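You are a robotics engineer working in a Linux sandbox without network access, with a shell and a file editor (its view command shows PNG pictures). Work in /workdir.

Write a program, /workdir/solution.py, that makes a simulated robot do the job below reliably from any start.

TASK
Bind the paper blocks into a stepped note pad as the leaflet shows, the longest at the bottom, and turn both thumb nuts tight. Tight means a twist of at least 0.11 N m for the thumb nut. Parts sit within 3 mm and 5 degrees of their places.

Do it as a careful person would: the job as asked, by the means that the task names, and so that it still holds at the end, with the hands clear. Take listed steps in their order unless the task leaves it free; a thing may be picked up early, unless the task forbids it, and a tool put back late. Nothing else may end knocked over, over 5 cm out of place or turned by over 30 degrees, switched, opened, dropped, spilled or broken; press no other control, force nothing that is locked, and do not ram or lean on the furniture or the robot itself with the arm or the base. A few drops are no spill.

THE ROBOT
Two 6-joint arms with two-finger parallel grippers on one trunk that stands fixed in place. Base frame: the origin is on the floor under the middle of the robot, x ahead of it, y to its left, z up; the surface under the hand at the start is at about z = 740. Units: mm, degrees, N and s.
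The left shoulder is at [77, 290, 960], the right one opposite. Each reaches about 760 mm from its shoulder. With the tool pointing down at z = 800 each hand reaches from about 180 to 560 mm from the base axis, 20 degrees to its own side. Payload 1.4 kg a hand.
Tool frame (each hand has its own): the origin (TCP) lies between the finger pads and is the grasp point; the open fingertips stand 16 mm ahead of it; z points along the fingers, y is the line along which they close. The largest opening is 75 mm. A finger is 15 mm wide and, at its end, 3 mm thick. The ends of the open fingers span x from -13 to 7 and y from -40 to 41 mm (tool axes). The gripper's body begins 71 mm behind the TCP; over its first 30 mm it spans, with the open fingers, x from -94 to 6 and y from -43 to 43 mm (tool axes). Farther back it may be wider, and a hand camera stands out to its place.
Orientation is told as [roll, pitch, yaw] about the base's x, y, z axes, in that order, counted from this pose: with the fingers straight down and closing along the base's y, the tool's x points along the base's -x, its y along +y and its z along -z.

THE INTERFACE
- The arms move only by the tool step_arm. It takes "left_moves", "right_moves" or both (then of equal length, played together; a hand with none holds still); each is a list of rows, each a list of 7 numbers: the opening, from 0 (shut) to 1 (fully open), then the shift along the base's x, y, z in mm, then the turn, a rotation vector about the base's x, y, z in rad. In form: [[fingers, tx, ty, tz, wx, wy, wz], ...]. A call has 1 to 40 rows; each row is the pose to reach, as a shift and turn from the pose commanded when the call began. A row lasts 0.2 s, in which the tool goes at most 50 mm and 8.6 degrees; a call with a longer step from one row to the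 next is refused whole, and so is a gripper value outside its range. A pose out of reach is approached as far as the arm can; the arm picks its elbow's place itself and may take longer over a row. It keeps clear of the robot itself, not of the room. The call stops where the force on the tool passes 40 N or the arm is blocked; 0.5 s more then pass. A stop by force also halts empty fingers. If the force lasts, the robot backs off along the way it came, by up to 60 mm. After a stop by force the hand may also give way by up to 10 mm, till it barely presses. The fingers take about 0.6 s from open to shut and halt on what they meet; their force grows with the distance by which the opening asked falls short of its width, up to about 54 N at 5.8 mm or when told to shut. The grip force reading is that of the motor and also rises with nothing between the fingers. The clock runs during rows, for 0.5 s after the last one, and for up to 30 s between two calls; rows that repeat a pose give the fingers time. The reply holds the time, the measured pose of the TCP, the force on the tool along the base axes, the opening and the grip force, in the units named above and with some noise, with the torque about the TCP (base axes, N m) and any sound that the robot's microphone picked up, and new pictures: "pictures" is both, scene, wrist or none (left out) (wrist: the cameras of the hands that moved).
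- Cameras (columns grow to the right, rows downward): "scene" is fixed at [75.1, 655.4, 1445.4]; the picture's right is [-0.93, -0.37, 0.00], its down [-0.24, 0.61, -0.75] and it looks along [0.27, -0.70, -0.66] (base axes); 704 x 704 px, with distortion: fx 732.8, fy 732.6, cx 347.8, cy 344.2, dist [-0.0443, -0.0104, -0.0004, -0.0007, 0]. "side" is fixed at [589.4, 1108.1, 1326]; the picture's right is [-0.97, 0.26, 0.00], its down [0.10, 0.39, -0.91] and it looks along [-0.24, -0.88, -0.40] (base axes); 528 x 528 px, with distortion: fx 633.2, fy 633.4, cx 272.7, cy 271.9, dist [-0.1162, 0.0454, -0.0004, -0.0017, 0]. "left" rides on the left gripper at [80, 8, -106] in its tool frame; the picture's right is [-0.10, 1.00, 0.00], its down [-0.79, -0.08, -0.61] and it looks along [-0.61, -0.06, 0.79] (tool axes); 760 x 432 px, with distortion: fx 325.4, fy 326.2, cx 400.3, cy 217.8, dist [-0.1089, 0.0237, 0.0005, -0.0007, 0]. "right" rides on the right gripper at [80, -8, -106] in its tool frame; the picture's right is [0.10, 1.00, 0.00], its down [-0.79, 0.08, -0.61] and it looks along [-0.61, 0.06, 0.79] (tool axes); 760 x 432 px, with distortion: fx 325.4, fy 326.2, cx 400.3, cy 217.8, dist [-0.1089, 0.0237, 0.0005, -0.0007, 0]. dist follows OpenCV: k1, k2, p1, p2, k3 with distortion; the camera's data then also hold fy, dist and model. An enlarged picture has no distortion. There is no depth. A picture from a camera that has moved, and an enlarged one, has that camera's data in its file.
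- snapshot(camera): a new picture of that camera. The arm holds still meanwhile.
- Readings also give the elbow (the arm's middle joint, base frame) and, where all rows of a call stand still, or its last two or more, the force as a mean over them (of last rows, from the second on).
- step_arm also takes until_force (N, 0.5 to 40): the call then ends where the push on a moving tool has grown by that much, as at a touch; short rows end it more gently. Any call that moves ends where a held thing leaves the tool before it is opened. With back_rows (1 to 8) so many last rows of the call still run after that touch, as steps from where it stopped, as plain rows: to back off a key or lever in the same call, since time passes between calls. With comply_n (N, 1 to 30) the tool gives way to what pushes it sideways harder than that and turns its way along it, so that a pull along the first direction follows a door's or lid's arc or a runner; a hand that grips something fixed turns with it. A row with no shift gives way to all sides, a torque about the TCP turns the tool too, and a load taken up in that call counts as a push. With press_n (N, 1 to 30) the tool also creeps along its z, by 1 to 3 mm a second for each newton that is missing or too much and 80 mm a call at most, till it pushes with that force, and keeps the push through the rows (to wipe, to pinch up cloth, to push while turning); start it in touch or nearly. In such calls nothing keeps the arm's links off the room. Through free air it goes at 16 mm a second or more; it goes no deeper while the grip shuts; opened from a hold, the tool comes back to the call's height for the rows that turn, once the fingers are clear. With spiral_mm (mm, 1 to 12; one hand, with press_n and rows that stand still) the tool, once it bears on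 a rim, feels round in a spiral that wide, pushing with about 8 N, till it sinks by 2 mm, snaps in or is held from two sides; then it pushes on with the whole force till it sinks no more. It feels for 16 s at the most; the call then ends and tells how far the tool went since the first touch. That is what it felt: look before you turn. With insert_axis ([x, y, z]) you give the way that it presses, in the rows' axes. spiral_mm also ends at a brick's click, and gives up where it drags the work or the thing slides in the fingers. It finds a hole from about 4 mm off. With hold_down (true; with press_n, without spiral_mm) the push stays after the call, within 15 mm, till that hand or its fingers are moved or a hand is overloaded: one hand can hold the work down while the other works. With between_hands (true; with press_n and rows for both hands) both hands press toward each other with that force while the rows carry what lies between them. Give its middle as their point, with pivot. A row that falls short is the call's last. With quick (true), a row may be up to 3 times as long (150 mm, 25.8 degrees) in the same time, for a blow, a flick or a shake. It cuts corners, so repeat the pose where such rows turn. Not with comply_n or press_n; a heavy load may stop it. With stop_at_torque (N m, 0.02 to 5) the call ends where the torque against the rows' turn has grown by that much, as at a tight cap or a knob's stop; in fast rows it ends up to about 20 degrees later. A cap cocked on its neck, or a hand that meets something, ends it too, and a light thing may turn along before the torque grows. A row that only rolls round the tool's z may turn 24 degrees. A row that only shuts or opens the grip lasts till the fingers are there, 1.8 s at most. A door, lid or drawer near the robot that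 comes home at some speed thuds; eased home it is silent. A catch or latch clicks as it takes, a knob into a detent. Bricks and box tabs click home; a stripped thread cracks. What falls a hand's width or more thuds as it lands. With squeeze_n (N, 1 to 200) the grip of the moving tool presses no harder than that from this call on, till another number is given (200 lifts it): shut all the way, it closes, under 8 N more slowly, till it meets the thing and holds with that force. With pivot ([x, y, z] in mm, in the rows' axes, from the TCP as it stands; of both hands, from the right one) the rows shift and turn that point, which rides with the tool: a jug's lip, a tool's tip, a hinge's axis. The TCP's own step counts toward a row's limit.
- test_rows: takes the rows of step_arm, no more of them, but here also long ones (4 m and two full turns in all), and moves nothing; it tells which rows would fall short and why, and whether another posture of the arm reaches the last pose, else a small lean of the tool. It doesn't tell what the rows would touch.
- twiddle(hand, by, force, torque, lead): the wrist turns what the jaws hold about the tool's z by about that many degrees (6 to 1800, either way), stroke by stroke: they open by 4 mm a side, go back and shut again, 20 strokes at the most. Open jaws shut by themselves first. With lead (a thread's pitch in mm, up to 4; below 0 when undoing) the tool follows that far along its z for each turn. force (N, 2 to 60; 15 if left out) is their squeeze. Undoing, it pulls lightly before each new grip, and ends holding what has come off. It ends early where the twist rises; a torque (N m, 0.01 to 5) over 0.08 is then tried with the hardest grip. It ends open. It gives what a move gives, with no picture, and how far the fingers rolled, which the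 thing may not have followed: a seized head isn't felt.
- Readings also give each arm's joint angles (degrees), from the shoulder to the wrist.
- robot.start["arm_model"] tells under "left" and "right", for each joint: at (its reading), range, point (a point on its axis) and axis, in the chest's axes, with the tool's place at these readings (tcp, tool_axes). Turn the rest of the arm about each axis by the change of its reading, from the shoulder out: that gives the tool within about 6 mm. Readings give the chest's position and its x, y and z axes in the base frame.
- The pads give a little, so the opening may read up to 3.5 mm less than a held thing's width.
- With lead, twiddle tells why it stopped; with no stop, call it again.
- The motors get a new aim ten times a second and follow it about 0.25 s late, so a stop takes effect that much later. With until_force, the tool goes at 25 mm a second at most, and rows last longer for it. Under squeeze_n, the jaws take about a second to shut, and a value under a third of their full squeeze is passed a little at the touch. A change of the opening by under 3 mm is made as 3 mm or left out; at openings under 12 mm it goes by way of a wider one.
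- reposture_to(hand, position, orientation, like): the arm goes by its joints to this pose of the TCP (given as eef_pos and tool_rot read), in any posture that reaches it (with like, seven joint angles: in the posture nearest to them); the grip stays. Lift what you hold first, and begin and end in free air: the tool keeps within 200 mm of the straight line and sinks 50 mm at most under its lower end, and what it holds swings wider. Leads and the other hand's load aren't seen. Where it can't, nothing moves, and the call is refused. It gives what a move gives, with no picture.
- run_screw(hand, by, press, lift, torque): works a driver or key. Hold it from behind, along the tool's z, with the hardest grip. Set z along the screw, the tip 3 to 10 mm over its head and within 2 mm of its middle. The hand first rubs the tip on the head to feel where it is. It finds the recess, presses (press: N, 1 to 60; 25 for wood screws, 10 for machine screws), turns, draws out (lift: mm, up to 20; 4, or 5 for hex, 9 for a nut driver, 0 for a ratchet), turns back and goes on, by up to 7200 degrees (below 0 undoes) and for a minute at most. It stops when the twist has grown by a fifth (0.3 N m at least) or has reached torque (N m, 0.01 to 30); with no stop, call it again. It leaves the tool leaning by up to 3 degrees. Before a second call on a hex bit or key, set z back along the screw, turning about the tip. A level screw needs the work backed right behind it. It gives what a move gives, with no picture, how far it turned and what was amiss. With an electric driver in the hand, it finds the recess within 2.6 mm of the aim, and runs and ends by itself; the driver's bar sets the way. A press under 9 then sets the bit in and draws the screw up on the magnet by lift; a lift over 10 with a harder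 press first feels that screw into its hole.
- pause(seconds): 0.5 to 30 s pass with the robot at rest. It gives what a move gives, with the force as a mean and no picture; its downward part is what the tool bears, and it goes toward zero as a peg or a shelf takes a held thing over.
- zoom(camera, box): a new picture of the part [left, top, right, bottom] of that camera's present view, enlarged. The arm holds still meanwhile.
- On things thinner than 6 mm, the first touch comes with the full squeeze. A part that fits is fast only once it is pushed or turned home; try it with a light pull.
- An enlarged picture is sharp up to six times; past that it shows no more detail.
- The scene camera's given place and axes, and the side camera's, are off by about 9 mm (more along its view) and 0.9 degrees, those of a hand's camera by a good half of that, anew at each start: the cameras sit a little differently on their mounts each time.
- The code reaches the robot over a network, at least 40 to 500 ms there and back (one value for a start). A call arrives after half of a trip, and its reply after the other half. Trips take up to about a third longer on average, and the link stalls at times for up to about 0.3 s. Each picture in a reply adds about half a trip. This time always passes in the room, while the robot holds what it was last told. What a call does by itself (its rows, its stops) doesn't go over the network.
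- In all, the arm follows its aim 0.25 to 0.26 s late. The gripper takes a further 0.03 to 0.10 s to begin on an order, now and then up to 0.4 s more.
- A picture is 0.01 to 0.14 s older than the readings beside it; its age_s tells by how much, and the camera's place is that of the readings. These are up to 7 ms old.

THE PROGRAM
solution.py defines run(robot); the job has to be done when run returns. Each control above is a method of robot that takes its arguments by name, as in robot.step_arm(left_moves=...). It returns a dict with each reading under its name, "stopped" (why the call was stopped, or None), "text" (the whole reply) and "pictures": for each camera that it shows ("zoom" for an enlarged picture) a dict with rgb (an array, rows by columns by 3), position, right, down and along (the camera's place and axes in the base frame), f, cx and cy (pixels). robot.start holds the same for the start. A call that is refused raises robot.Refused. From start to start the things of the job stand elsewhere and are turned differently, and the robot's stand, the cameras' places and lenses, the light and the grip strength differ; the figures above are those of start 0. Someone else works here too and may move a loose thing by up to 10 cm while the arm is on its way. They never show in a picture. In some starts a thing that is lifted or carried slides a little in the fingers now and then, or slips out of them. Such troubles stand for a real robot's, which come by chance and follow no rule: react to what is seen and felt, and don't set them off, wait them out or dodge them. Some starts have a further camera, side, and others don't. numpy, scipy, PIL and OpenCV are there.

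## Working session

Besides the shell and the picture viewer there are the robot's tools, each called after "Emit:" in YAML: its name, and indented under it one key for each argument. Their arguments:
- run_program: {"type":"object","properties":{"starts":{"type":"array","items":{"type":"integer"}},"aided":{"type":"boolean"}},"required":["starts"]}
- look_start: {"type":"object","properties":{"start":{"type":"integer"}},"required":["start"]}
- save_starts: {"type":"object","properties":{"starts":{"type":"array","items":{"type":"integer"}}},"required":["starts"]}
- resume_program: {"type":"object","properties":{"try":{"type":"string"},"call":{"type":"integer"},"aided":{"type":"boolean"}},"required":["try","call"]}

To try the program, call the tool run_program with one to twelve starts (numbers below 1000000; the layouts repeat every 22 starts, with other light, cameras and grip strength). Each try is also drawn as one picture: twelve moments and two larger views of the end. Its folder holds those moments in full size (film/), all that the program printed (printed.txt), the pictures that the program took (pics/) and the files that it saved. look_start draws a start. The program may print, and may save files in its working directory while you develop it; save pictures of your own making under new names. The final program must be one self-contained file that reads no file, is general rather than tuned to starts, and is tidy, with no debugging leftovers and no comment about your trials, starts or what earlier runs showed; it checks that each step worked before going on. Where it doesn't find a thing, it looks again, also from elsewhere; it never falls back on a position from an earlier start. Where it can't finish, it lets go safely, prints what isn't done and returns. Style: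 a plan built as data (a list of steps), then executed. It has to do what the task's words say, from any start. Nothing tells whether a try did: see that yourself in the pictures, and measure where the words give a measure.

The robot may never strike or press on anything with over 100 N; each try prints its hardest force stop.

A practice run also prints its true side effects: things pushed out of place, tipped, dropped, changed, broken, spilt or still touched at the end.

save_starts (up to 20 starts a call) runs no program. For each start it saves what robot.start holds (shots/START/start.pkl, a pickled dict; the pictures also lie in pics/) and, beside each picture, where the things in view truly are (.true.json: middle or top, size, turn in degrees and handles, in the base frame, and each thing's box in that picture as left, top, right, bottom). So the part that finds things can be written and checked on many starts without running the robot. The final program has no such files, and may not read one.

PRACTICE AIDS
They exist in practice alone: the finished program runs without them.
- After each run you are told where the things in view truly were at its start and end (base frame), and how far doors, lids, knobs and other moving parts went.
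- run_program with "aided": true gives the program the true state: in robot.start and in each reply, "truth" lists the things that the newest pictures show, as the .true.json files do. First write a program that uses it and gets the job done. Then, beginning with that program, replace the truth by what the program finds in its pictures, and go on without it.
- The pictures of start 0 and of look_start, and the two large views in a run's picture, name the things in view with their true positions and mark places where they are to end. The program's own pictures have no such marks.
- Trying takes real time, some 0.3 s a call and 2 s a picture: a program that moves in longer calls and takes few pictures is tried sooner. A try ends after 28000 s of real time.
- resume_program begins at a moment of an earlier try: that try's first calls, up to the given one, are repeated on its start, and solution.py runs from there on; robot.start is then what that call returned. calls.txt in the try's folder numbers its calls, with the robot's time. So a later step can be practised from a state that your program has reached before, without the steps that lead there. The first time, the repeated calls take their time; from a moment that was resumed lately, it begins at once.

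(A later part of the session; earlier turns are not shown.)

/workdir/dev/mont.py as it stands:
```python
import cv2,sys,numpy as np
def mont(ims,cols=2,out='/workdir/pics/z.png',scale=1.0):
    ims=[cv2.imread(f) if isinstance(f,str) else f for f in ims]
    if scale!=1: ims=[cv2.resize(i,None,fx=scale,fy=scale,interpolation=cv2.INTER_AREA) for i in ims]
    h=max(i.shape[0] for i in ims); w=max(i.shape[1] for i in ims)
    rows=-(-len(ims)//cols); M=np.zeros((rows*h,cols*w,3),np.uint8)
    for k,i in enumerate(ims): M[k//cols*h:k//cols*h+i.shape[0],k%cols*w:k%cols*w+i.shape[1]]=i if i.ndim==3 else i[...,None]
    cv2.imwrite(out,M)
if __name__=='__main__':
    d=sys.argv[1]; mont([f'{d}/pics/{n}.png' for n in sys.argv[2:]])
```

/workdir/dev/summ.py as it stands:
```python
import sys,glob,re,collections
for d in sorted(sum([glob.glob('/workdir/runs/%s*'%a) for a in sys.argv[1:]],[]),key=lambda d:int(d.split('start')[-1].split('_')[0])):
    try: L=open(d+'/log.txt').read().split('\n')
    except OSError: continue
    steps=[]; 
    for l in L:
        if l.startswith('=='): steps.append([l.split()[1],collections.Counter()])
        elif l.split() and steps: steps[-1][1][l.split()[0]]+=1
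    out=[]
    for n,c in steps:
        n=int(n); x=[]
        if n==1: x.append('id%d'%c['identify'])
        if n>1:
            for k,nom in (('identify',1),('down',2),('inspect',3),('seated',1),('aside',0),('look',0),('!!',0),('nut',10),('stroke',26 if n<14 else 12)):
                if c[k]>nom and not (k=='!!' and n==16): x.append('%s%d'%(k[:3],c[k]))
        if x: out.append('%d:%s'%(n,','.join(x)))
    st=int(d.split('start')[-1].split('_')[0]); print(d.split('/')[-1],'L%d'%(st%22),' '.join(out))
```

Emit:
run_program:
  starts: [111,113,114,115,116,117,118,120,122,129,130,131]

```text
start 111: the program ran to its end; ended at 1051 s after 626 calls; force stops 0; side effects: none; picture: runs/043_start111/film.png
truly, at the start (base frame, mm): purple paper block middle [522.0, 113.0, 755.0], turned -89.0 degrees; blue paper block middle [526.0, -175.0, 755.0], turned -91.0 degrees; teal paper block middle [530.0, -95.0, 755.0], turned -89.0 degrees; green paper block middle [534.0, 196.0, 755.0], turned -91.0 degrees; yellow paper block middle [538.0, -259.0, 755.0], turned -89.0 degrees; orange paper block middle [385.0, 115.0, 755.0], turned -91.0 degrees; red paper block middle [389.0, -176.0, 755.0], turned -89.0 degrees; pink paper block middle [551.0, 287.0, 755.0], turned -91.0 degrees; front cover middle [397.0, 196.0, 755.0], turned -89.0 degrees; binding bar middle [361.0, -16.0, 742.0], turned -143.0 degrees; thumb nut middle [315.0, 48.0, 747.0], turned -88.0 degrees; thumb nut middle [301.0, -56.0, 747.0], turned -61.0 degrees; back board middle [493.0, 10.0, 763.0], turned -90.0 degrees; green tape roll middle [455.0, 400.0, 747.0], turned -90.0 degrees; blue tape roll middle [390.0, 475.0, 747.0], turned -90.0 degrees; wooden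 core middle [479.0, 472.0, 761.0], turned -90.0 degrees
truly, at the end (base frame, mm): purple paper block middle [496.0, 12.0, 749.0], turned -92.0 degrees; blue paper block middle [500.0, 8.0, 752.0], turned -88.0 degrees; teal paper block middle [504.0, 8.0, 755.0], turned -88.0 degrees; green paper block middle [508.0, 11.0, 758.0], turned -91.0 degrees; yellow paper block middle [512.0, 10.0, 761.0], turned -90.0 degrees; orange paper block middle [515.0, 10.0, 764.0], turned -90.0 degrees; red paper block middle [520.0, 12.0, 767.0], turned -92.0 degrees; pink paper block middle [524.0, 11.0, 770.0], turned -92.0 degrees; front cover middle [473.0, -90.0, 745.0], turned -89.0 degrees; binding bar middle [483.0, -89.0, 748.0], turned -89.0 degrees; thumb nut middle [315.0, 48.0, 747.0], turned -88.0 degrees; thumb nut middle [301.0, -56.0, 747.0], turned -61.0 degrees
could not put the binding bar on the posts: the binding bar does not lie flat on the stack
could not put the binding bar on the posts: the binding bar does not go onto the posts
could not put the binding bar on the posts: the binding bar cannot be picked up
could not put the binding bar on the posts: the binding bar cannot be picked up
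not done: put the binding bar on the posts; screw the left thumb nut down; screw the right thumb nut down; tighten the right thumb nut; tighten the left thumb nut; take the hands clear

start 113: the program ran to its end; ended at 1810 s after 799 calls; force stops 0; side effects: none; picture: runs/043_start113/film.png
truly, at the start (base frame, mm): purple paper block middle [555.0, -254.0, 755.0], turned -134.0 degrees; blue paper block middle [354.0, -460.0, 755.0], turned -136.0 degrees; teal paper block middle [414.0, -407.0, 755.0], turned -134.0 degrees; green paper block middle [623.0, -203.0, 755.0], turned -136.0 degrees; yellow paper block middle [313.0, -537.0, 755.0], turned -134.0 degrees; orange paper block middle [459.0, -156.0, 755.0], turned -136.0 degrees; red paper block middle [256.0, -364.0, 755.0], turned -134.0 degrees; pink paper block middle [689.0, -157.0, 755.0], turned -135.0 degrees; front cover middle [525.0, -107.0, 755.0], turned -134.0 degrees; binding bar middle [357.0, -278.0, 742.0], turned 134.0 degrees; thumb nut middle [388.0, -191.0, 747.0], turned 49.0 degrees; thumb nut middle [294.0, -224.0, 747.0], turned -163.0 degrees; back board middle [462.0, -306.0, 763.0], turned -135.0 degrees; leaflet middle [602.0, -446.0, 873.0], turned -135.0 degrees
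truly, at the end (base frame, mm): purple paper block middle [465.0, -308.0, 749.0], turned -135.0 degrees; blue paper block middle [467.0, -311.0, 752.0], turned -135.0 degrees; teal paper block middle [469.0, -314.0, 755.0], turned -135.0 degrees; green paper block middle [472.0, -317.0, 758.0], turned -135.0 degrees; yellow paper block middle [475.0, -319.0, 761.0], turned -135.0 degrees; orange paper block middle [479.0, -321.0, 764.0], turned -135.0 degrees; red paper block middle [482.0, -324.0, 767.0], turned -135.0 degrees; pink paper block middle [484.0, -327.0, 770.0], turned -135.0 degrees; front cover middle [487.0, -329.0, 773.0], turned -135.0 degrees; binding bar middle [504.0, -347.0, 776.0], turned 45.0 degrees; thumb nut middle [518.0, -333.0, 786.0], turned 11.0 degrees; thumb nut middle [490.0, -362.0, 786.0], turned 168.0 degrees
could not put the pink paper block on the posts: the pink paper block cannot be picked up
done

start 114: the program ran to its end; ended at 1673 s after 786 calls; force stops 0; side effects: none; picture: runs/043_start114/film.png
truly, at the start (base frame, mm): purple paper block middle [572.0, 163.0, 755.0], turned -89.0 degrees; blue paper block middle [573.0, -128.0, 755.0], turned -96.0 degrees; teal paper block middle [580.0, -45.0, 755.0], turned -89.0 degrees; green paper block middle [584.0, 246.0, 755.0], turned -91.0 degrees; yellow paper block middle [588.0, -209.0, 755.0], turned -89.0 degrees; orange paper block middle [435.0, 165.0, 755.0], turned -91.0 degrees; red paper block middle [440.0, -139.0, 755.0], turned -92.0 degrees; pink paper block middle [600.0, 328.0, 755.0], turned -91.0 degrees; front cover middle [447.0, 301.0, 755.0], turned -87.0 degrees; binding bar middle [424.0, 107.0, 750.0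], turned 107.0 degrees; thumb nut middle [391.0, 23.0, 747.0], turned -63.0 degrees; thumb nut middle [362.0, 70.0, 747.0], turned 60.0 degrees; green tape roll middle [505.0, 450.0, 747.0], turned -90.0 degrees; back board middle [543.0, 60.0, 763.0], turned -90.0 degrees; blue tape roll middle [440.0, 525.0, 747.0], turned -90.0 degrees; red tape roll middle [602.0, 450.0, 747.0], turned -90.0 degrees
truly, at the end (base frame, mm): purple paper block middle [546.0, 60.0, 749.0], turned -89.0 degrees; blue paper block middle [550.0, 59.0, 752.0], turned -89.0 degrees; teal paper block middle [554.0, 60.0, 755.0], turned -89.0 degrees; green paper block middle [558.0, 60.0, 758.0], turned -89.0 degrees; yellow paper block middle [562.0, 60.0, 761.0], turned -89.0 degrees; orange paper block middle [566.0, 60.0, 764.0], turned -89.0 degrees; red paper block middle [570.0, 60.0, 767.0], turned -90.0 degrees; pink paper block middle [574.0, 60.0, 770.0], turned -90.0 degrees; front cover middle [578.0, 61.0, 773.0], turned -90.0 degrees; binding bar middle [602.0, 61.0, 776.0], turned 90.0 degrees; thumb nut middle [601.0, 81.0, 786.0], turned -144.0 degrees; thumb nut middle [602.0, 41.0, 786.0], turned -23.0 degrees
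done

start 115: the program ran to its end; ended at 1452 s after 745 calls; force stops 0; side effects: none; picture: runs/043_start115/film.png
truly, at the start (base frame, mm): purple paper block middle [572.0, 163.0, 755.0], turned -89.0 degrees; blue paper block middle [571.0, -124.0, 755.0], turned -93.0 degrees; teal paper block middle [580.0, -45.0, 755.0], turned -89.0 degrees; green paper block middle [570.0, 250.0, 755.0], turned -90.0 degrees; yellow paper block middle [588.0, -209.0, 755.0], turned -89.0 degrees; orange paper block middle [434.0, 169.0, 755.0], turned -90.0 degrees; red paper block middle [439.0, -126.0, 755.0], turned -89.0 degrees; pink paper block middle [600.0, 328.0, 755.0], turned -91.0 degrees; front cover middle [447.0, 246.0, 755.0], turned -89.0 degrees; binding bar middle [395.0, 12.0, 742.0], turned -147.0 degrees; thumb nut middle [395.0, 70.0, 747.0], turned 33.0 degrees; thumb nut middle [361.0, 114.0, 747.0], turned -17.0 degrees; back board middle [543.0, 60.0, 763.0], turned -90.0 degrees; green tape roll middle [505.0, 450.0, 747.0], turned -90.0 degrees; blue tape roll middle [440.0, 525.0, 747.0], turned -90.0 degrees; wooden core middle [529.0, 522.0, 761.0], turned -90.0 degrees
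truly, at the end (base frame, mm): purple paper block middle [546.0, 61.0, 749.0], turned -89.0 degrees; blue paper block middle [549.0, 61.0, 752.0], turned -89.0 degrees; teal paper block middle [553.0, 60.0, 755.0], turned -89.0 degrees; green paper block middle [557.0, 61.0, 758.0], turned -90.0 degrees; yellow paper block middle [561.0, 60.0, 761.0], turned -89.0 degrees; orange paper block middle [565.0, 61.0, 764.0], turned -90.0 degrees; red paper block middle [570.0, 61.0, 767.0], turned -90.0 degrees; pink paper block middle [574.0, 61.0, 770.0], turned -90.0 degrees; front cover middle [578.0, 61.0, 773.0], turned -90.0 degrees; binding bar middle [602.0, 61.0, 776.0], turned -91.0 degrees; thumb nut middle [601.0, 81.0, 786.0], turned -42.0 degrees; thumb nut middle [602.0, 41.0, 786.0], turned -99.0 degrees
done

start 116: the program ran to its end; ended at 1495 s after 766 calls; force stops 0; side effects: none; picture: runs/043_start116/film.png
truly, at the start (base frame, mm): purple paper block middle [572.0, 163.0, 755.0], turned -89.0 degrees; blue paper block middle [576.0, -125.0, 755.0], turned -91.0 degrees; teal paper block middle [580.0, -45.0, 755.0], turned -89.0 degrees; green paper block middle [584.0, 246.0, 755.0], turned -91.0 degrees; yellow paper block middle [588.0, -209.0, 755.0], turned -89.0 degrees; orange paper block middle [435.0, 165.0, 755.0], turned -91.0 degrees; red paper block middle [439.0, -126.0, 755.0], turned -89.0 degrees; pink paper block middle [600.0, 328.0, 755.0], turned -91.0 degrees; front cover middle [447.0, 246.0, 755.0], turned -89.0 degrees; binding bar middle [405.0, -193.0, 754.0], turned -2.0 degrees; thumb nut middle [389.0, 91.0, 747.0], turned -117.0 degrees; thumb nut middle [377.0, 27.0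, 747.0], turned 143.0 degrees; blue tape roll middle [440.0, 525.0, 747.0], turned -90.0 degrees; yellow tape roll middle [445.0, 615.0, 747.0], turned -90.0 degrees; wooden core middle [529.0, 522.0, 761.0], turned -90.0 degrees; wooden core middle [529.0, 598.0, 761.0], turned -90.0 degrees
truly, at the end (base frame, mm): purple paper block middle [546.0, 59.0, 749.0], turned -89.0 degrees; blue paper block middle [549.0, 60.0, 752.0], turned -89.0 degrees; teal paper block middle [554.0, 60.0, 755.0], turned -89.0 degrees; green paper block middle [558.0, 60.0, 758.0], turned -89.0 degrees; yellow paper block middle [561.0, 60.0, 761.0], turned -89.0 degrees; orange paper block middle [566.0, 61.0, 764.0], turned -89.0 degrees; red paper block middle [570.0, 61.0, 767.0], turned -89.0 degrees; pink paper block middle [574.0, 61.0, 770.0], turned -90.0 degrees; front cover middle [578.0, 61.0, 773.0], turned -90.0 degrees; binding bar middle [602.0, 61.0, 776.0], turned -91.0 degrees; thumb nut middle [602.0, 40.0, 786.0], turned 152.0 degrees; thumb nut middle [601.0, 80.0, 786.0], turned 50.0 degrees
done

start 117: the program ran to its end; ended at 1539 s after 695 calls; force stops 0; side effects: none; picture: runs/043_start117/film.png
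truly, at the start (base frame, mm): purple paper block middle [522.0, 163.0, 755.0], turned -89.0 degrees; blue paper block middle [526.0, -125.0, 755.0], turned -91.0 degrees; teal paper block middle [530.0, -45.0, 755.0], turned -89.0 degrees; green paper block middle [534.0, 246.0, 755.0], turned -91.0 degrees; yellow paper block middle [538.0, -209.0, 755.0], turned -89.0 degrees; orange paper block middle [385.0, 165.0, 755.0], turned -91.0 degrees; red paper block middle [389.0, -126.0, 755.0], turned -89.0 degrees; pink paper block middle [550.0, 328.0, 755.0], turned -91.0 degrees; front cover middle [397.0, 246.0, 755.0], turned -89.0 degrees; binding bar middle [439.0, -166.0, 752.0], turned -120.0 degrees; thumb nut middle [364.0, 37.0, 747.0], turned -18.0 degrees; thumb nut middle [363.0, 77.0, 747.0], turned -178.0 degrees; back board middle [493.0, 60.0, 763.0], turned -90.0 degrees; green tape roll middle [455.0, 450.0, 747.0], turned -90.0 degrees; leaflet middle [691.0, 73.0, 873.0], turned -90.0 degrees; red tape roll middle [552.0, 450.0, 747.0], turned -90.0 degrees
truly, at the end (base frame, mm): purple paper block middle [495.0, 61.0, 749.0], turned -90.0 degrees; blue paper block middle [500.0, 58.0, 752.0], turned -88.0 degrees; teal paper block middle [504.0, 58.0, 755.0], turned -88.0 degrees; green paper block middle [508.0, 62.0, 758.0], turned -91.0 degrees; yellow paper block middle [512.0, 61.0, 761.0], turned -90.0 degrees; orange paper block middle [516.0, 61.0, 764.0], turned -90.0 degrees; red paper block middle [520.0, 61.0, 767.0], turned -90.0 degrees; pink paper block middle [524.0, 61.0, 770.0], turned -90.0 degrees; front cover middle [528.0, 61.0, 773.0], turned -90.0 degrees; binding bar middle [552.0, 61.0, 776.0], turned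 -90.0 degrees; thumb nut middle [552.0, 81.0, 786.0], turned -112.0 degrees; thumb nut middle [552.0, 41.0, 786.0], turned 93.0 degrees
done

start 118: the program ran to its end; ended at 1239 s after 680 calls; force stops 0; side effects: none; picture: runs/043_start118/film.png
truly, at the start (base frame, mm): purple paper block middle [520.0, 166.0, 755.0], turned -87.0 degrees; blue paper block middle [526.0, -125.0, 755.0], turned -91.0 degrees; teal paper block middle [530.0, -45.0, 755.0], turned -89.0 degrees; green paper block middle [534.0, 246.0, 755.0], turned -91.0 degrees; yellow paper block middle [543.0, -207.0, 755.0], turned -85.0 degrees; orange paper block middle [385.0, 165.0, 755.0], turned -91.0 degrees; red paper block middle [389.0, -126.0, 755.0], turned -89.0 degrees; pink paper block middle [550.0, 328.0, 755.0], turned -91.0 degrees; front cover middle [396.0, 257.0, 755.0], turned -88.0 degrees; binding bar middle [386.0, -196.0, 746.0], turned -98.0 degrees; thumb nut middle [310.0, 39.0, 747.0], turned -78.0 degrees; thumb nut middle [372.0, 98.0, 747.0], turned -163.0 degrees; back board middle [493.0, 60.0, 763.0], turned -90.0 degrees; green tape roll middle [455.0, 450.0, 747.0], turned -90.0 degrees; leaflet middle [691.0, 60.0, 873.0], turned -90.0 degrees
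truly, at the end (base frame, mm): purple paper block middle [496.0, 60.0, 749.0], turned -89.0 degrees; blue paper block middle [499.0, 60.0, 752.0], turned -89.0 degrees; teal paper block middle [504.0, 61.0, 755.0], turned -90.0 degrees; green paper block middle [507.0, 60.0, 758.0], turned -89.0 degrees; yellow paper block middle [512.0, 61.0, 761.0], turned -90.0 degrees; orange paper block middle [516.0, 61.0, 764.0], turned -90.0 degrees; red paper block middle [520.0, 61.0, 767.0], turned -90.0 degrees; pink paper block middle [524.0, 61.0, 770.0], turned -90.0 degrees; front cover middle [528.0, 61.0, 773.0], turned -90.0 degrees; binding bar middle [552.0, 62.0, 776.0], turned -90.0 degrees; thumb nut middle [552.0, 41.0, 786.0], turned -134.0 degrees; thumb nut middle [551.0, 81.0, 786.0], turned 111.0 degrees
done

start 120: the program ran to its end; ended at 1855 s after 805 calls; force stops 0; side effects: none; picture: runs/043_start120/film.png
truly, at the start (base frame, mm): purple paper block middle [572.0, 113.0, 755.0], turned -89.0 degrees; blue paper block middle [569.0, -179.0, 755.0], turned -94.0 degrees; teal paper block middle [580.0, -95.0, 755.0], turned -89.0 degrees; green paper block middle [584.0, 196.0, 755.0], turned -91.0 degrees; yellow paper block middle [588.0, -259.0, 755.0], turned -89.0 degrees; orange paper block middle [435.0, 115.0, 755.0], turned -91.0 degrees; red paper block middle [439.0, -176.0, 755.0], turned -89.0 degrees; pink paper block middle [600.0, 278.0, 755.0], turned -91.0 degrees; front cover middle [447.0, 196.0, 755.0], turned -89.0 degrees; binding bar middle [501.0, -370.0, 742.0], turned 144.0 degrees; thumb nut middle [358.0, -92.0, 747.0], turned -88.0 degrees; thumb nut middle [385.0, -35.0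, 747.0], turned -89.0 degrees; blue tape roll middle [440.0, 475.0, 747.0], turned -90.0 degrees; yellow tape roll middle [445.0, 565.0, 747.0], turned -90.0 degrees; wooden core middle [529.0, 472.0, 761.0], turned -90.0 degrees; wooden core middle [529.0, 548.0, 761.0], turned -90.0 degrees
truly, at the end (base frame, mm): purple paper block middle [546.0, 9.0, 749.0], turned -89.0 degrees; blue paper block middle [550.0, 10.0, 752.0], turned -89.0 degrees; teal paper block middle [554.0, 10.0, 755.0], turned -89.0 degrees; green paper block middle [558.0, 10.0, 758.0], turned -89.0 degrees; yellow paper block middle [562.0, 10.0, 761.0], turned -89.0 degrees; orange paper block middle [566.0, 10.0, 764.0], turned -89.0 degrees; red paper block middle [570.0, 10.0, 767.0], turned -89.0 degrees; pink paper block middle [574.0, 10.0, 770.0], turned -89.0 degrees; front cover middle [578.0, 10.0, 773.0], turned -89.0 degrees; binding bar middle [603.0, 11.0, 776.0], turned 90.0 degrees; thumb nut middle [602.0, -9.0, 786.0], turned -135.0 degrees; thumb nut middle [601.0, 31.0, 786.0], turned 169.0 degrees
done

start 122: the program ran to its end; ended at 1576 s after 735 calls; force stops 0; side effects: none; picture: runs/043_start122/film.png
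truly, at the start (base frame, mm): purple paper block middle [522.0, 113.0, 755.0], turned -89.0 degrees; blue paper block middle [526.0, -175.0, 755.0], turned -91.0 degrees; teal paper block middle [530.0, -95.0, 755.0], turned -89.0 degrees; green paper block middle [534.0, 196.0, 755.0], turned -91.0 degrees; yellow paper block middle [538.0, -259.0, 755.0], turned -89.0 degrees; orange paper block middle [385.0, 115.0, 755.0], turned -91.0 degrees; red paper block middle [390.0, -170.0, 755.0], turned -90.0 degrees; pink paper block middle [551.0, 273.0, 755.0], turned -91.0 degrees; front cover middle [397.0, 196.0, 755.0], turned -89.0 degrees; binding bar middle [493.0, -72.0, 759.0], turned 117.0 degrees; thumb nut middle [328.0, -38.0, 747.0], turned -79.0 degrees; thumb nut middle [379.0, -28.0, 747.0], turned 140.0 degrees; back board middle [493.0, 10.0, 763.0], turned -90.0 degrees; green tape roll middle [455.0, 400.0, 747.0], turned -90.0 degrees; blue tape roll middle [390.0, 475.0, 747.0], turned -90.0 degrees; red tape roll middle [552.0, 400.0, 747.0], turned -90.0 degrees
truly, at the end (base frame, mm): purple paper block middle [496.0, 9.0, 749.0], turned -89.0 degrees; blue paper block middle [500.0, 10.0, 752.0], turned -90.0 degrees; teal paper block middle [504.0, 10.0, 755.0], turned -90.0 degrees; green paper block middle [508.0, 10.0, 758.0], turned -90.0 degrees; yellow paper block middle [512.0, 10.0, 761.0], turned -90.0 degrees; orange paper block middle [516.0, 10.0, 764.0], turned -90.0 degrees; red paper block middle [520.0, 10.0, 767.0], turned -90.0 degrees; pink paper block middle [524.0, 10.0, 770.0], turned -90.0 degrees; front cover middle [528.0, 11.0, 773.0], turned -90.0 degrees; binding bar middle [553.0, 11.0, 776.0],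 turned 90.0 degrees; thumb nut middle [552.0, 31.0, 786.0], turned 178.0 degrees; thumb nut middle [552.0, -9.0, 786.0], turned 101.0 degrees
done

start 129: the program ran to its end; ended at 1336 s after 708 calls; force stops 0; side effects: none; picture: runs/043_start129/film.png
truly, at the start (base frame, mm): purple paper block middle [572.0, 163.0, 755.0], turned -89.0 degrees; blue paper block middle [576.0, -125.0, 755.0], turned -91.0 degrees; teal paper block middle [580.0, -45.0, 755.0], turned -89.0 degrees; green paper block middle [584.0, 246.0, 755.0], turned -91.0 degrees; yellow paper block middle [589.0, -209.0, 755.0], turned -91.0 degrees; orange paper block middle [435.0, 165.0, 755.0], turned -91.0 degrees; red paper block middle [439.0, -126.0, 755.0], turned -90.0 degrees; pink paper block middle [600.0, 328.0, 755.0], turned -91.0 degrees; front cover middle [447.0, 246.0, 755.0], turned -89.0 degrees; binding bar middle [506.0, -163.0, 746.0], turned -55.0 degrees; thumb nut middle [385.0, 15.0, 747.0], turned -73.0 degrees; thumb nut middle [392.0, 92.0, 747.0], turned -14.0 degrees; back board middle [543.0, 60.0, 763.0], turned -90.0 degrees; green tape roll middle [505.0, 450.0, 747.0], turned -90.0 degrees; blue tape roll middle [440.0, 525.0, 747.0], turned -90.0 degrees; red tape roll middle [602.0, 450.0, 747.0], turned -90.0 degrees
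truly, at the end (base frame, mm): purple paper block middle [546.0, 61.0, 749.0], turned -90.0 degrees; blue paper block middle [549.0, 59.0, 752.0], turned -89.0 degrees; teal paper block middle [553.0, 60.0, 755.0], turned -89.0 degrees; green paper block middle [558.0, 61.0, 758.0], turned -90.0 degrees; yellow paper block middle [562.0, 59.0, 761.0], turned -88.0 degrees; orange paper block middle [566.0, 59.0, 764.0], turned -89.0 degrees; red paper block middle [569.0, 60.0, 767.0], turned -89.0 degrees; pink paper block middle [573.0, 60.0, 770.0], turned -89.0 degrees; front cover middle [578.0, 61.0, 773.0], turned -90.0 degrees; binding bar middle [602.0, 61.0, 776.0], turned -91.0 degrees; thumb nut middle [602.0, 41.0, 786.0], turned -162.0 degrees; thumb nut middle [601.0, 81.0, 786.0], turned -107.0 degrees
done

start 130: the program ran to its end; ended at 1432 s after 728 calls; force stops 0; side effects: none; picture: runs/043_start130/film.png
truly, at the start (base frame, mm): purple paper block middle [522.0, 113.0, 755.0], turned -89.0 degrees; blue paper block middle [522.0, -176.0, 755.0], turned -91.0 degrees; teal paper block middle [530.0, -95.0, 755.0], turned -89.0 degrees; green paper block middle [522.0, 192.0, 755.0], turned -95.0 degrees; yellow paper block middle [538.0, -259.0, 755.0], turned -89.0 degrees; orange paper block middle [385.0, 115.0, 755.0], turned -91.0 degrees; red paper block middle [389.0, -176.0, 755.0], turned -89.0 degrees; pink paper block middle [550.0, 278.0, 755.0], turned -91.0 degrees; front cover middle [397.0, 196.0, 755.0], turned -89.0 degrees; binding bar middle [330.0, -224.0, 742.0], turned 90.0 degrees; thumb nut middle [349.0, 22.0, 747.0], turned 53.0 degrees; thumb nut middle [328.0, -36.0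, 747.0], turned 61.0 degrees; back board middle [493.0, 10.0, 763.0], turned -90.0 degrees; leaflet middle [691.0, 10.0, 873.0], turned -90.0 degrees; green tape roll middle [455.0, 400.0, 747.0], turned -90.0 degrees; red tape roll middle [552.0, 400.0, 747.0], turned -90.0 degrees
truly, at the end (base frame, mm): purple paper block middle [496.0, 10.0, 749.0], turned -89.0 degrees; blue paper block middle [500.0, 10.0, 752.0], turned -89.0 degrees; teal paper block middle [503.0, 10.0, 755.0], turned -89.0 degrees; green paper block middle [508.0, 10.0, 758.0], turned -89.0 degrees; yellow paper block middle [512.0, 10.0, 761.0], turned -89.0 degrees; orange paper block middle [515.0, 10.0, 764.0], turned -89.0 degrees; red paper block middle [520.0, 10.0, 767.0], turned -89.0 degrees; pink paper block middle [524.0, 10.0, 770.0], turned -89.0 degrees; front cover middle [528.0, 11.0, 773.0], turned -90.0 degrees; binding bar middle [552.0, 11.0, 776.0], turned 90.0 degrees; thumb nut middle [551.0, 31.0, 786.0], turned -48.0 degrees; thumb nut middle [552.0, -9.0, 786.0], turned 20.0 degrees
could not put the yellow paper block on the posts: the yellow paper block slipped out of the right hand
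done

start 131: the program ran to its end; ended at 1221 s after 681 calls; force stops 0; side effects: none; picture: runs/043_start131/film.png
truly, at the start (base frame, mm): purple paper block middle [522.0, 113.0, 755.0], turned -89.0 degrees; blue paper block middle [526.0, -175.0, 755.0], turned -91.0 degrees; teal paper block middle [530.0, -95.0, 755.0], turned -89.0 degrees; green paper block middle [534.0, 196.0, 755.0], turned -91.0 degrees; yellow paper block middle [538.0, -259.0, 755.0], turned -89.0 degrees; orange paper block middle [385.0, 115.0, 755.0], turned -91.0 degrees; red paper block middle [389.0, -176.0, 755.0], turned -89.0 degrees; pink paper block middle [549.0, 276.0, 755.0], turned -90.0 degrees; front cover middle [397.0, 196.0, 755.0], turned -89.0 degrees; binding bar middle [349.0, -53.0, 751.0], turned -59.0 degrees; thumb nut middle [389.0, 34.0, 747.0], turned 54.0 degrees; thumb nut middle [345.0, 39.0, 747.0], turned -155.0 degrees; back board middle [493.0, 10.0, 763.0], turned -90.0 degrees; green tape roll middle [455.0, 400.0, 747.0], turned -90.0 degrees; blue tape roll middle [390.0, 475.0, 747.0], turned -90.0 degrees; red tape roll middle [552.0, 400.0, 747.0], turned -90.0 degrees
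truly, at the end (base frame, mm): purple paper block middle [495.0, 10.0, 749.0], turned -89.0 degrees; blue paper block middle [499.0, 9.0, 752.0], turned -89.0 degrees; teal paper block middle [503.0, 11.0, 755.0], turned -90.0 degrees; green paper block middle [507.0, 11.0, 758.0], turned -90.0 degrees; yellow paper block middle [511.0, 11.0, 761.0], turned -90.0 degrees; orange paper block middle [515.0, 11.0, 764.0], turned -90.0 degrees; red paper block middle [520.0, 11.0, 767.0], turned -90.0 degrees; pink paper block middle [524.0, 11.0, 770.0], turned -90.0 degrees; front cover middle [528.0, 12.0, 773.0], turned -90.0 degrees; binding bar middle [552.0, 12.0, 776.0], turned 90.0 degrees; thumb nut middle [552.0, -9.0, 786.0], turned -55.0 degrees; thumb nut middle [551.0, 31.0, 786.0], turned 94.0 degrees
done
```

```bash
cd /workdir/dev; python3 summ.py 043; sed -n '/== 9 /,$p' ../runs/043_start111/log.txt | grep -v creep | grep -v sides | cut -c1-230
```

```text
043_start111 L1 1:id18 3:ins4 6:ins4 11:ide31,dow3,ins17,sea3,!!5
043_start113 L3 1:id15 6:ide2,dow6 7:ins4 9:ide11,ins4,asi10,!!1
043_start114 L4 1:id18 5:ide2,dow6 7:ide2,dow3,ins4,asi1 9:ins4 11:ide5
043_start115 L5 1:id20 5:ins4 9:ins4 11:ins4
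043_start116 L6 1:id17 3:ins4 11:ide3,ins4,asi1
043_start117 L7 1:id22
043_start118 L8 1:id17 4:ins4
043_start120 L10 1:id17 8:ins4 11:ide2,ins4,asi1 12:str32
043_start122 L12 1:id17 4:ide4,dow3,ins4,asi2 11:ide3,dow3
043_start129 L19 1:id20
043_start130 L20 1:id16 6:ide3,dow3,sea2,!!1 10:ide2,dow4
043_start131 L21 1:id18
== 9 put the pink paper block on the posts  call 284 t 550  
identify #64 pink p True share 0.78 col 0.71 marks 0.45 [ 58.5 277.2  14.1] -0.53 0.29
  down #65 pink p 0.77 [-0.2 -0.2  0.4] 0.81
grip  pink p left 55.40 27.00 [-12.    0.   -4.5]
inspect #66 pink p 0.74 0.75 slip [ 0.2  0.1  0.4 -0.1 -0.1  0.4] at [57.5 -0.5 60.2  0.1 -0.2  0.3]
inspect #67 pink p 0.73 0.77 slip [ 0.   0.   0.   0.   0.1 -0. ] at [59.1  1.2 53.7 -0.6 -0.4 -0.1]
inspect #68 pink p 0.70 0.78 slip [-0.1 -0.1  0.   0.1 -0.   0. ] at [59.3  0.7 39.3  0.5  0.9 -0. ]
seated #69 pink p 0.77 0.62 [-0.4  0.5  0.   0.  -0.4 -0.1]
== 10 put the front cover on the posts  call 320 t 602  
identify #70 front  True share 0.75 col 0.82 marks 0.48 [-95.6 185.7  14.1] 1.08 0.09
  down #71 front  0.81 [-1.  -0.1  0.5] 0.86
grip  front  left 55.40 30.00 [-4.   0.  -4.5]
inspect #72 front  0.73 0.70 slip [ 0.5  0.1  0.5  0.1 -0.   0. ] at [57.4 -1.6 59.3  0.2  0.  -0.2]
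inspect #73 front  0.70 0.71 slip [ 0.   0.   0.1 -0.   0.1  0. ] at [59.2 -0.1 53.8 -0.3 -0.5 -0.1]
inspect #74 front  0.70 0.69 slip [-0.6 -0.   0.   0.2 -0.2  0.1] at [58.7  0.9 41.7  0.6  0.1  0. ]
seated #75 front  0.73 0.75 [ 0.4  0.1 -0.1 -0.1 -0.3 -0.3]
== 11 put the binding bar on the posts  call 351 t 656  
identify #76 bindin True share 0.61 col 0.93 marks 0.64 [-132.4  -25.5    0.6] 127.10 0.28
  down #77 bindin 0.71 [ 0.8  0.8 -0.4] 0.91
grip  bindin right 55.10 36.00 [ 2.5 -0.   0.7]
inspect #78 bindin 0.64 0.74 slip [-11.4   0.   -0.6   0.3 -20.6  -0.1] at [  72.     1.2   59.1  -31.8   -0.2 -177.1]
inspect #79 bindin 0.62 0.76 slip [-2.6 -0.  -0.  -0.2 -0.1  0. ] at [ 60.5  -1.3  52.8  -1.1  -1.3 180. ]
inspect #80 bindin 0.57 0.79 slip [-2.  -0.1 -9.3  0.  -5.1  0. ] at [  59.6   -0.9   31.4   -9.2   -0.6 -179.4]
seated #81 bindin 0.40 0.33 [-1.   1.   0.4  0.1 -3.   0.6]
seated #82 bindin 0.36 0.72 [ 0.2 -0.3 -1.4  1.4  3.   2.3]
!!   could not put the binding bar on the posts: the binding bar does not lie flat on the stack
seated #83 bindin 0.33 0.62 [ 0.4 -0.4 -0.5  1.   1.   1.9]
identify #84 bindin True share 0.70 col 0.96 marks 0.29 [45.5 -0.7 34.1] 0.42 0.15
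identify #85 bindin True share 0.70 col 0.75 marks 0.30 [45.2 -1.  34.1] 0.23 0.09
  down #86 bindin 0.80 [ 0.4  0.3 -1.2] 0.47
grip  bindin left 55.40 36.00 [-2.5  0.   0.7]
inspect #87 bindin 0.70 0.78 slip [ 0.9  0.   1.  -0.2  0.9 -0.4] at [57.7 -0.9 59.7  0.1  0.9 -0.6]
inspect #88 bindin 0.71 0.75 slip [-0.   0.   0.1 -0.1  0.1 -0.2] at [59.2  0.9 53.  -0.5 -0.9 -0.3]
inspect #89 bindin 0.69 0.77 slip [-0.6 -0.1  0.2 -0.1  0.1 -0.2] at [61.  -1.  48.9  0.2 -0.  -0.5]
inspect #90 bindin 0.70 0.77 slip [ 0.6  0.  -0.2  0.  -0.1  0. ] at [59.1 -0.4 53.6 -0.6 -1.  -0.3]
inspect #91 bindin 0.67 0.77 slip [-0.3  0.   0.2 -0.1  0.1 -0.3] at [61.1 -1.3 48.6 -0.1 -0.3 -0.5]
inspect #92 bindin 0.70 0.77 slip [-0.   0.   0.   0.  -0.   0.1] at [59.5  0.5 54.4 -0.3 -1.   0.1]
inspect #93 bindin 0.71 0.78 slip [ 0.1 -0.   0.  -0.   0.  -0. ] at [61.6 -0.9 48.7  0.3 -0.1  0.1]
inspect #94 bindin 0.68 0.78 slip [-0.4  0.1  0.1 -0.1  0.1 -0.2] at [58.5  0.2 54.4 -0.9 -0.9 -0.2]
inspect #95 bindin 0.70 0.77 slip [ 0.1 -0.1 -0.  -0.   0.  -0. ] at [61.4 -0.9 48.6 -0.2 -0.3 -0.1]
inspect #96 bindin 0.71 0.76 slip [ 0.1  0.  -0.1 -0.1  0.  -0.4] at [60.4  0.4 53.8 -0.6 -1.2 -0.5]
inspect #97 bindin 0.70 0.76 slip [ 0.4  0.  -0.1  0.1 -0.   0.3] at [61.2  0.2 48.5  0.1 -0.4 -0.2]
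inspect #98 bindin 0.72 0.79 slip [-0.4 -0.   0.1 -0.1  0.1 -0.3] at [58.8 -0.2 52.7 -0.7 -0.7 -0.5]
inspect #99 bindin 0.70 0.79 slip [-0.2  0.1  0.1  0.1  0.   0.2] at [61.5 -0.2 48.7  0.2  0.2 -0.1]
!!   could not put the binding bar on the posts: the binding bar does not go onto the posts
inspect #100 bindin 0.57 0.78 slip [-0.1 -0.1  0.   0.1  0.   0.1] at [-11.5 -99.6  22.4   0.5   0.6  -0.1]
identify #101 bindin False share 0.51 col 0.88 marks -0.00 [ -6.7 -98.1   4. ] 1.39 0.11
identify #102 bindin True share 0.65 col 0.97 marks 0.46 [ -8.4 -99.    4.2] 1.26 0.09
identify #103 bindin False share 0.55 col 0.71 marks -0.01 [ -6.3 -98.9   4. ] 1.43 0.11
identify #104 bindin True share 0.66 col 0.95 marks 0.46 [ -8.2 -98.9   4. ] 1.23 0.07
identify #105 bindin False share 0.59 col 0.89 marks -0.04 [ -7.5 -99.    4.2] 1.18 0.18
identify #106 bindin True share 0.66 col 0.95 marks 0.45 [ -8.3 -99.    4.1] 1.19 0.09
identify #107 bindin False share 0.56 col 0.70 marks 0.01 [ -6.2 -99.4   4. ] 1.29 0.14
identify #108 bindin True share 0.70 col 0.94 marks 0.47 [ -8.4 -99.    4.1] 1.22 0.10
identify #109 bindin False share 0.50 col 0.87 marks 0.02 [ -6.6 -98.8   4. ] 1.25 0.04
identify #110 bindin True share 0.68 col 0.95 marks 0.47 [ -8.4 -99.    4.1] 1.24 0.10
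identify #111 bindin False share 0.59 col 0.92 marks -0.01 [ -7.5 -99.    4. ] 1.42 0.19
identify #112 bindin True share 0.65 col 0.96 marks 0.46 [ -8.4 -98.9   4.1] 1.20 0.12
identify #113 bindin False share 0.55 col 0.72 marks 0.01 [ -6.3 -99.    4.1] 1.20 0.20
identify #114 bindin True share 0.64 col 0.95 marks 0.47 [ -8.3 -99.    4.1] 1.23 0.07
!!   could not put the binding bar on the posts: the binding bar cannot be picked up
identify #115 bindin True share 0.62 col 0.68 marks 0.20 [ -5.3 -99.7   4.1] 0.84 0.16
  down #116 bindin 0.74 [-1.   0.9 -0.3] 0.07
identify #117 bindin True share 0.66 col 0.95 marks 0.46 [ -8.3 -99.    4.1] 1.23 0.11
identify #118 bindin False share 0.52 col 0.83 marks -0.00 [ -5.8 -97.8   4. ] 1.40 0.03
identify #119 bindin True share 0.69 col 0.96 marks 0.49 [ -8.4 -99.    4.1] 1.25 0.10
identify #120 bindin False share 0.58 col 0.81 marks 0.01 [ -6.9 -98.9   4.2] 1.23 0.23
identify #121 bindin True share 0.67 col 0.93 marks 0.48 [ -8.3 -99.    4.1] 1.23 0.08
identify #122 bindin False share 0.52 col 0.87 marks -0.00 [ -6.8 -98.1   4.1] 1.40 0.09
identify #123 bindin True share 0.67 col 0.94 marks 0.47 [ -8.4 -99.    4.1] 1.22 0.09
identify #124 bindin False share 0.55 col 0.91 marks -0.02 [ -7.4 -98.9   4.1] 1.47 0.14
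identify #125 bindin True share 0.69 col 0.96 marks 0.47 [ -8.4 -99.1   4.1] 1.22 0.11
identify #126 bindin False share 0.58 col 0.77 marks 0.06 [ -6.3 -99.4   4. ] 1.25 0.20
identify #127 bindin True share 0.63 col 0.95 marks 0.47 [ -8.3 -99.    4.1] 1.30 0.12
identify #128 bindin False share 0.56 col 0.71 marks 0.01 [ -5.4 -99.    4.1] 1.17 0.14
identify #129 bindin True share 0.67 col 0.94 marks 0.47 [ -8.3 -99.    4.2] 1.22 0.08
!!   could not put the binding bar on the posts: the binding bar cannot be picked up
!!   not done: put the binding bar on the posts; screw the left thumb nut down; screw the right thumb nut down; tighten the right thumb nut; tighten the left thumb nut; take the hands clear
```

View /workdir/runs/043_start111/film.png

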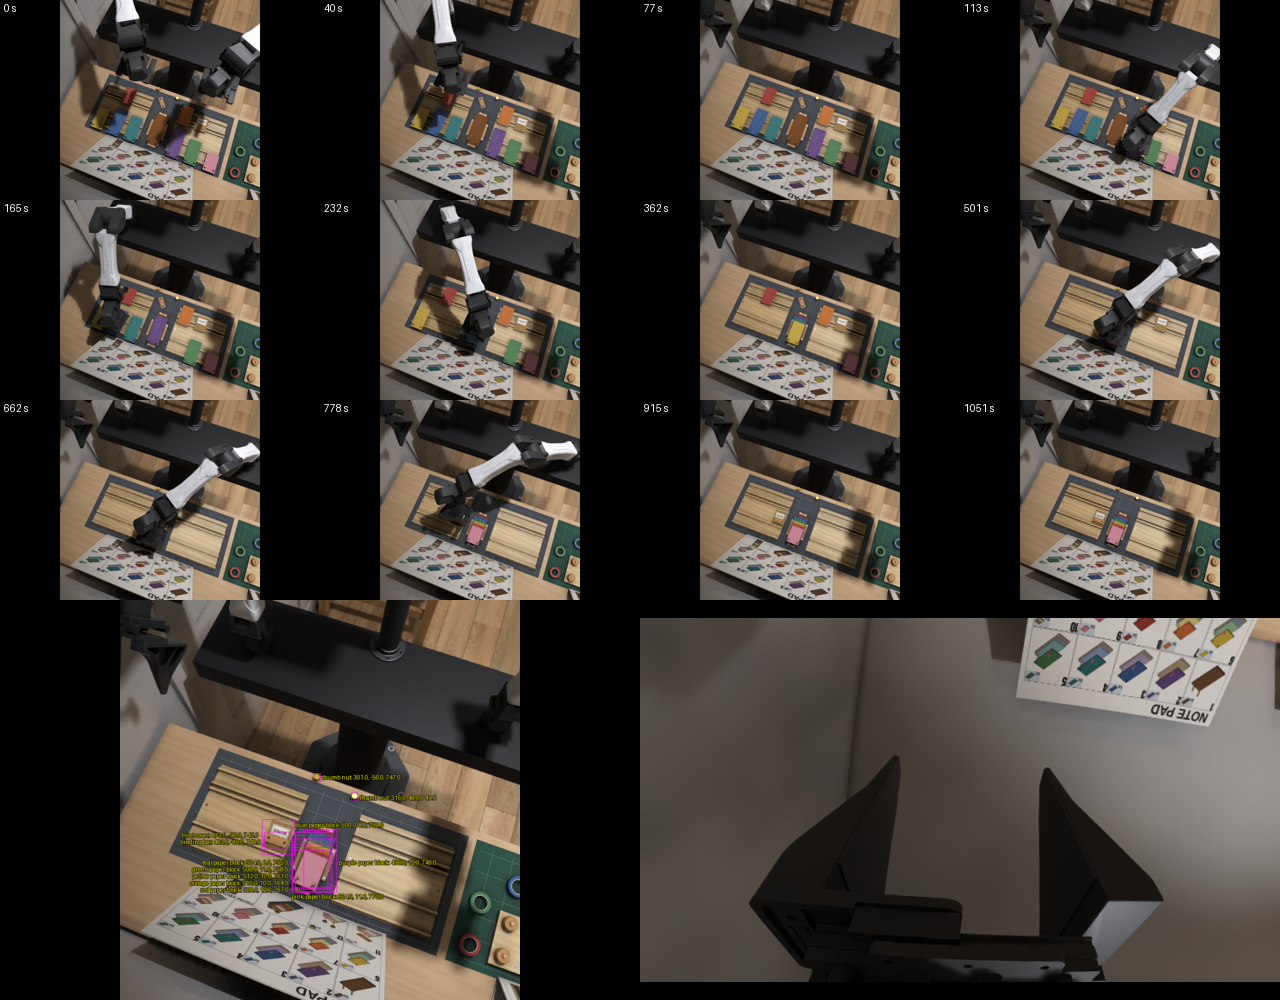

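```bash
cd /workdir/dev; python3 -c "
from dv import *
ims=[cv2.imread('../runs/043_start111/dbg/%03d.jpg'%k) for k in (77,78,80,81,84,87)]
ims=[cv2.resize(i,(1200,int(i.shape[0]*1200/i.shape[1]))) if i.shape[1]>1000 else cv2.copyMakeBorder(cv2.resize(i,(600,341)),0,0,0,600,0) for i in ims]
cv2.imwrite('/tmp/a.jpg',np.vstack(ims[:3]));cv2.imwrite('/tmp/b.jpg',np.vstack(ims[3:]))"
```

```text
(no output)
```

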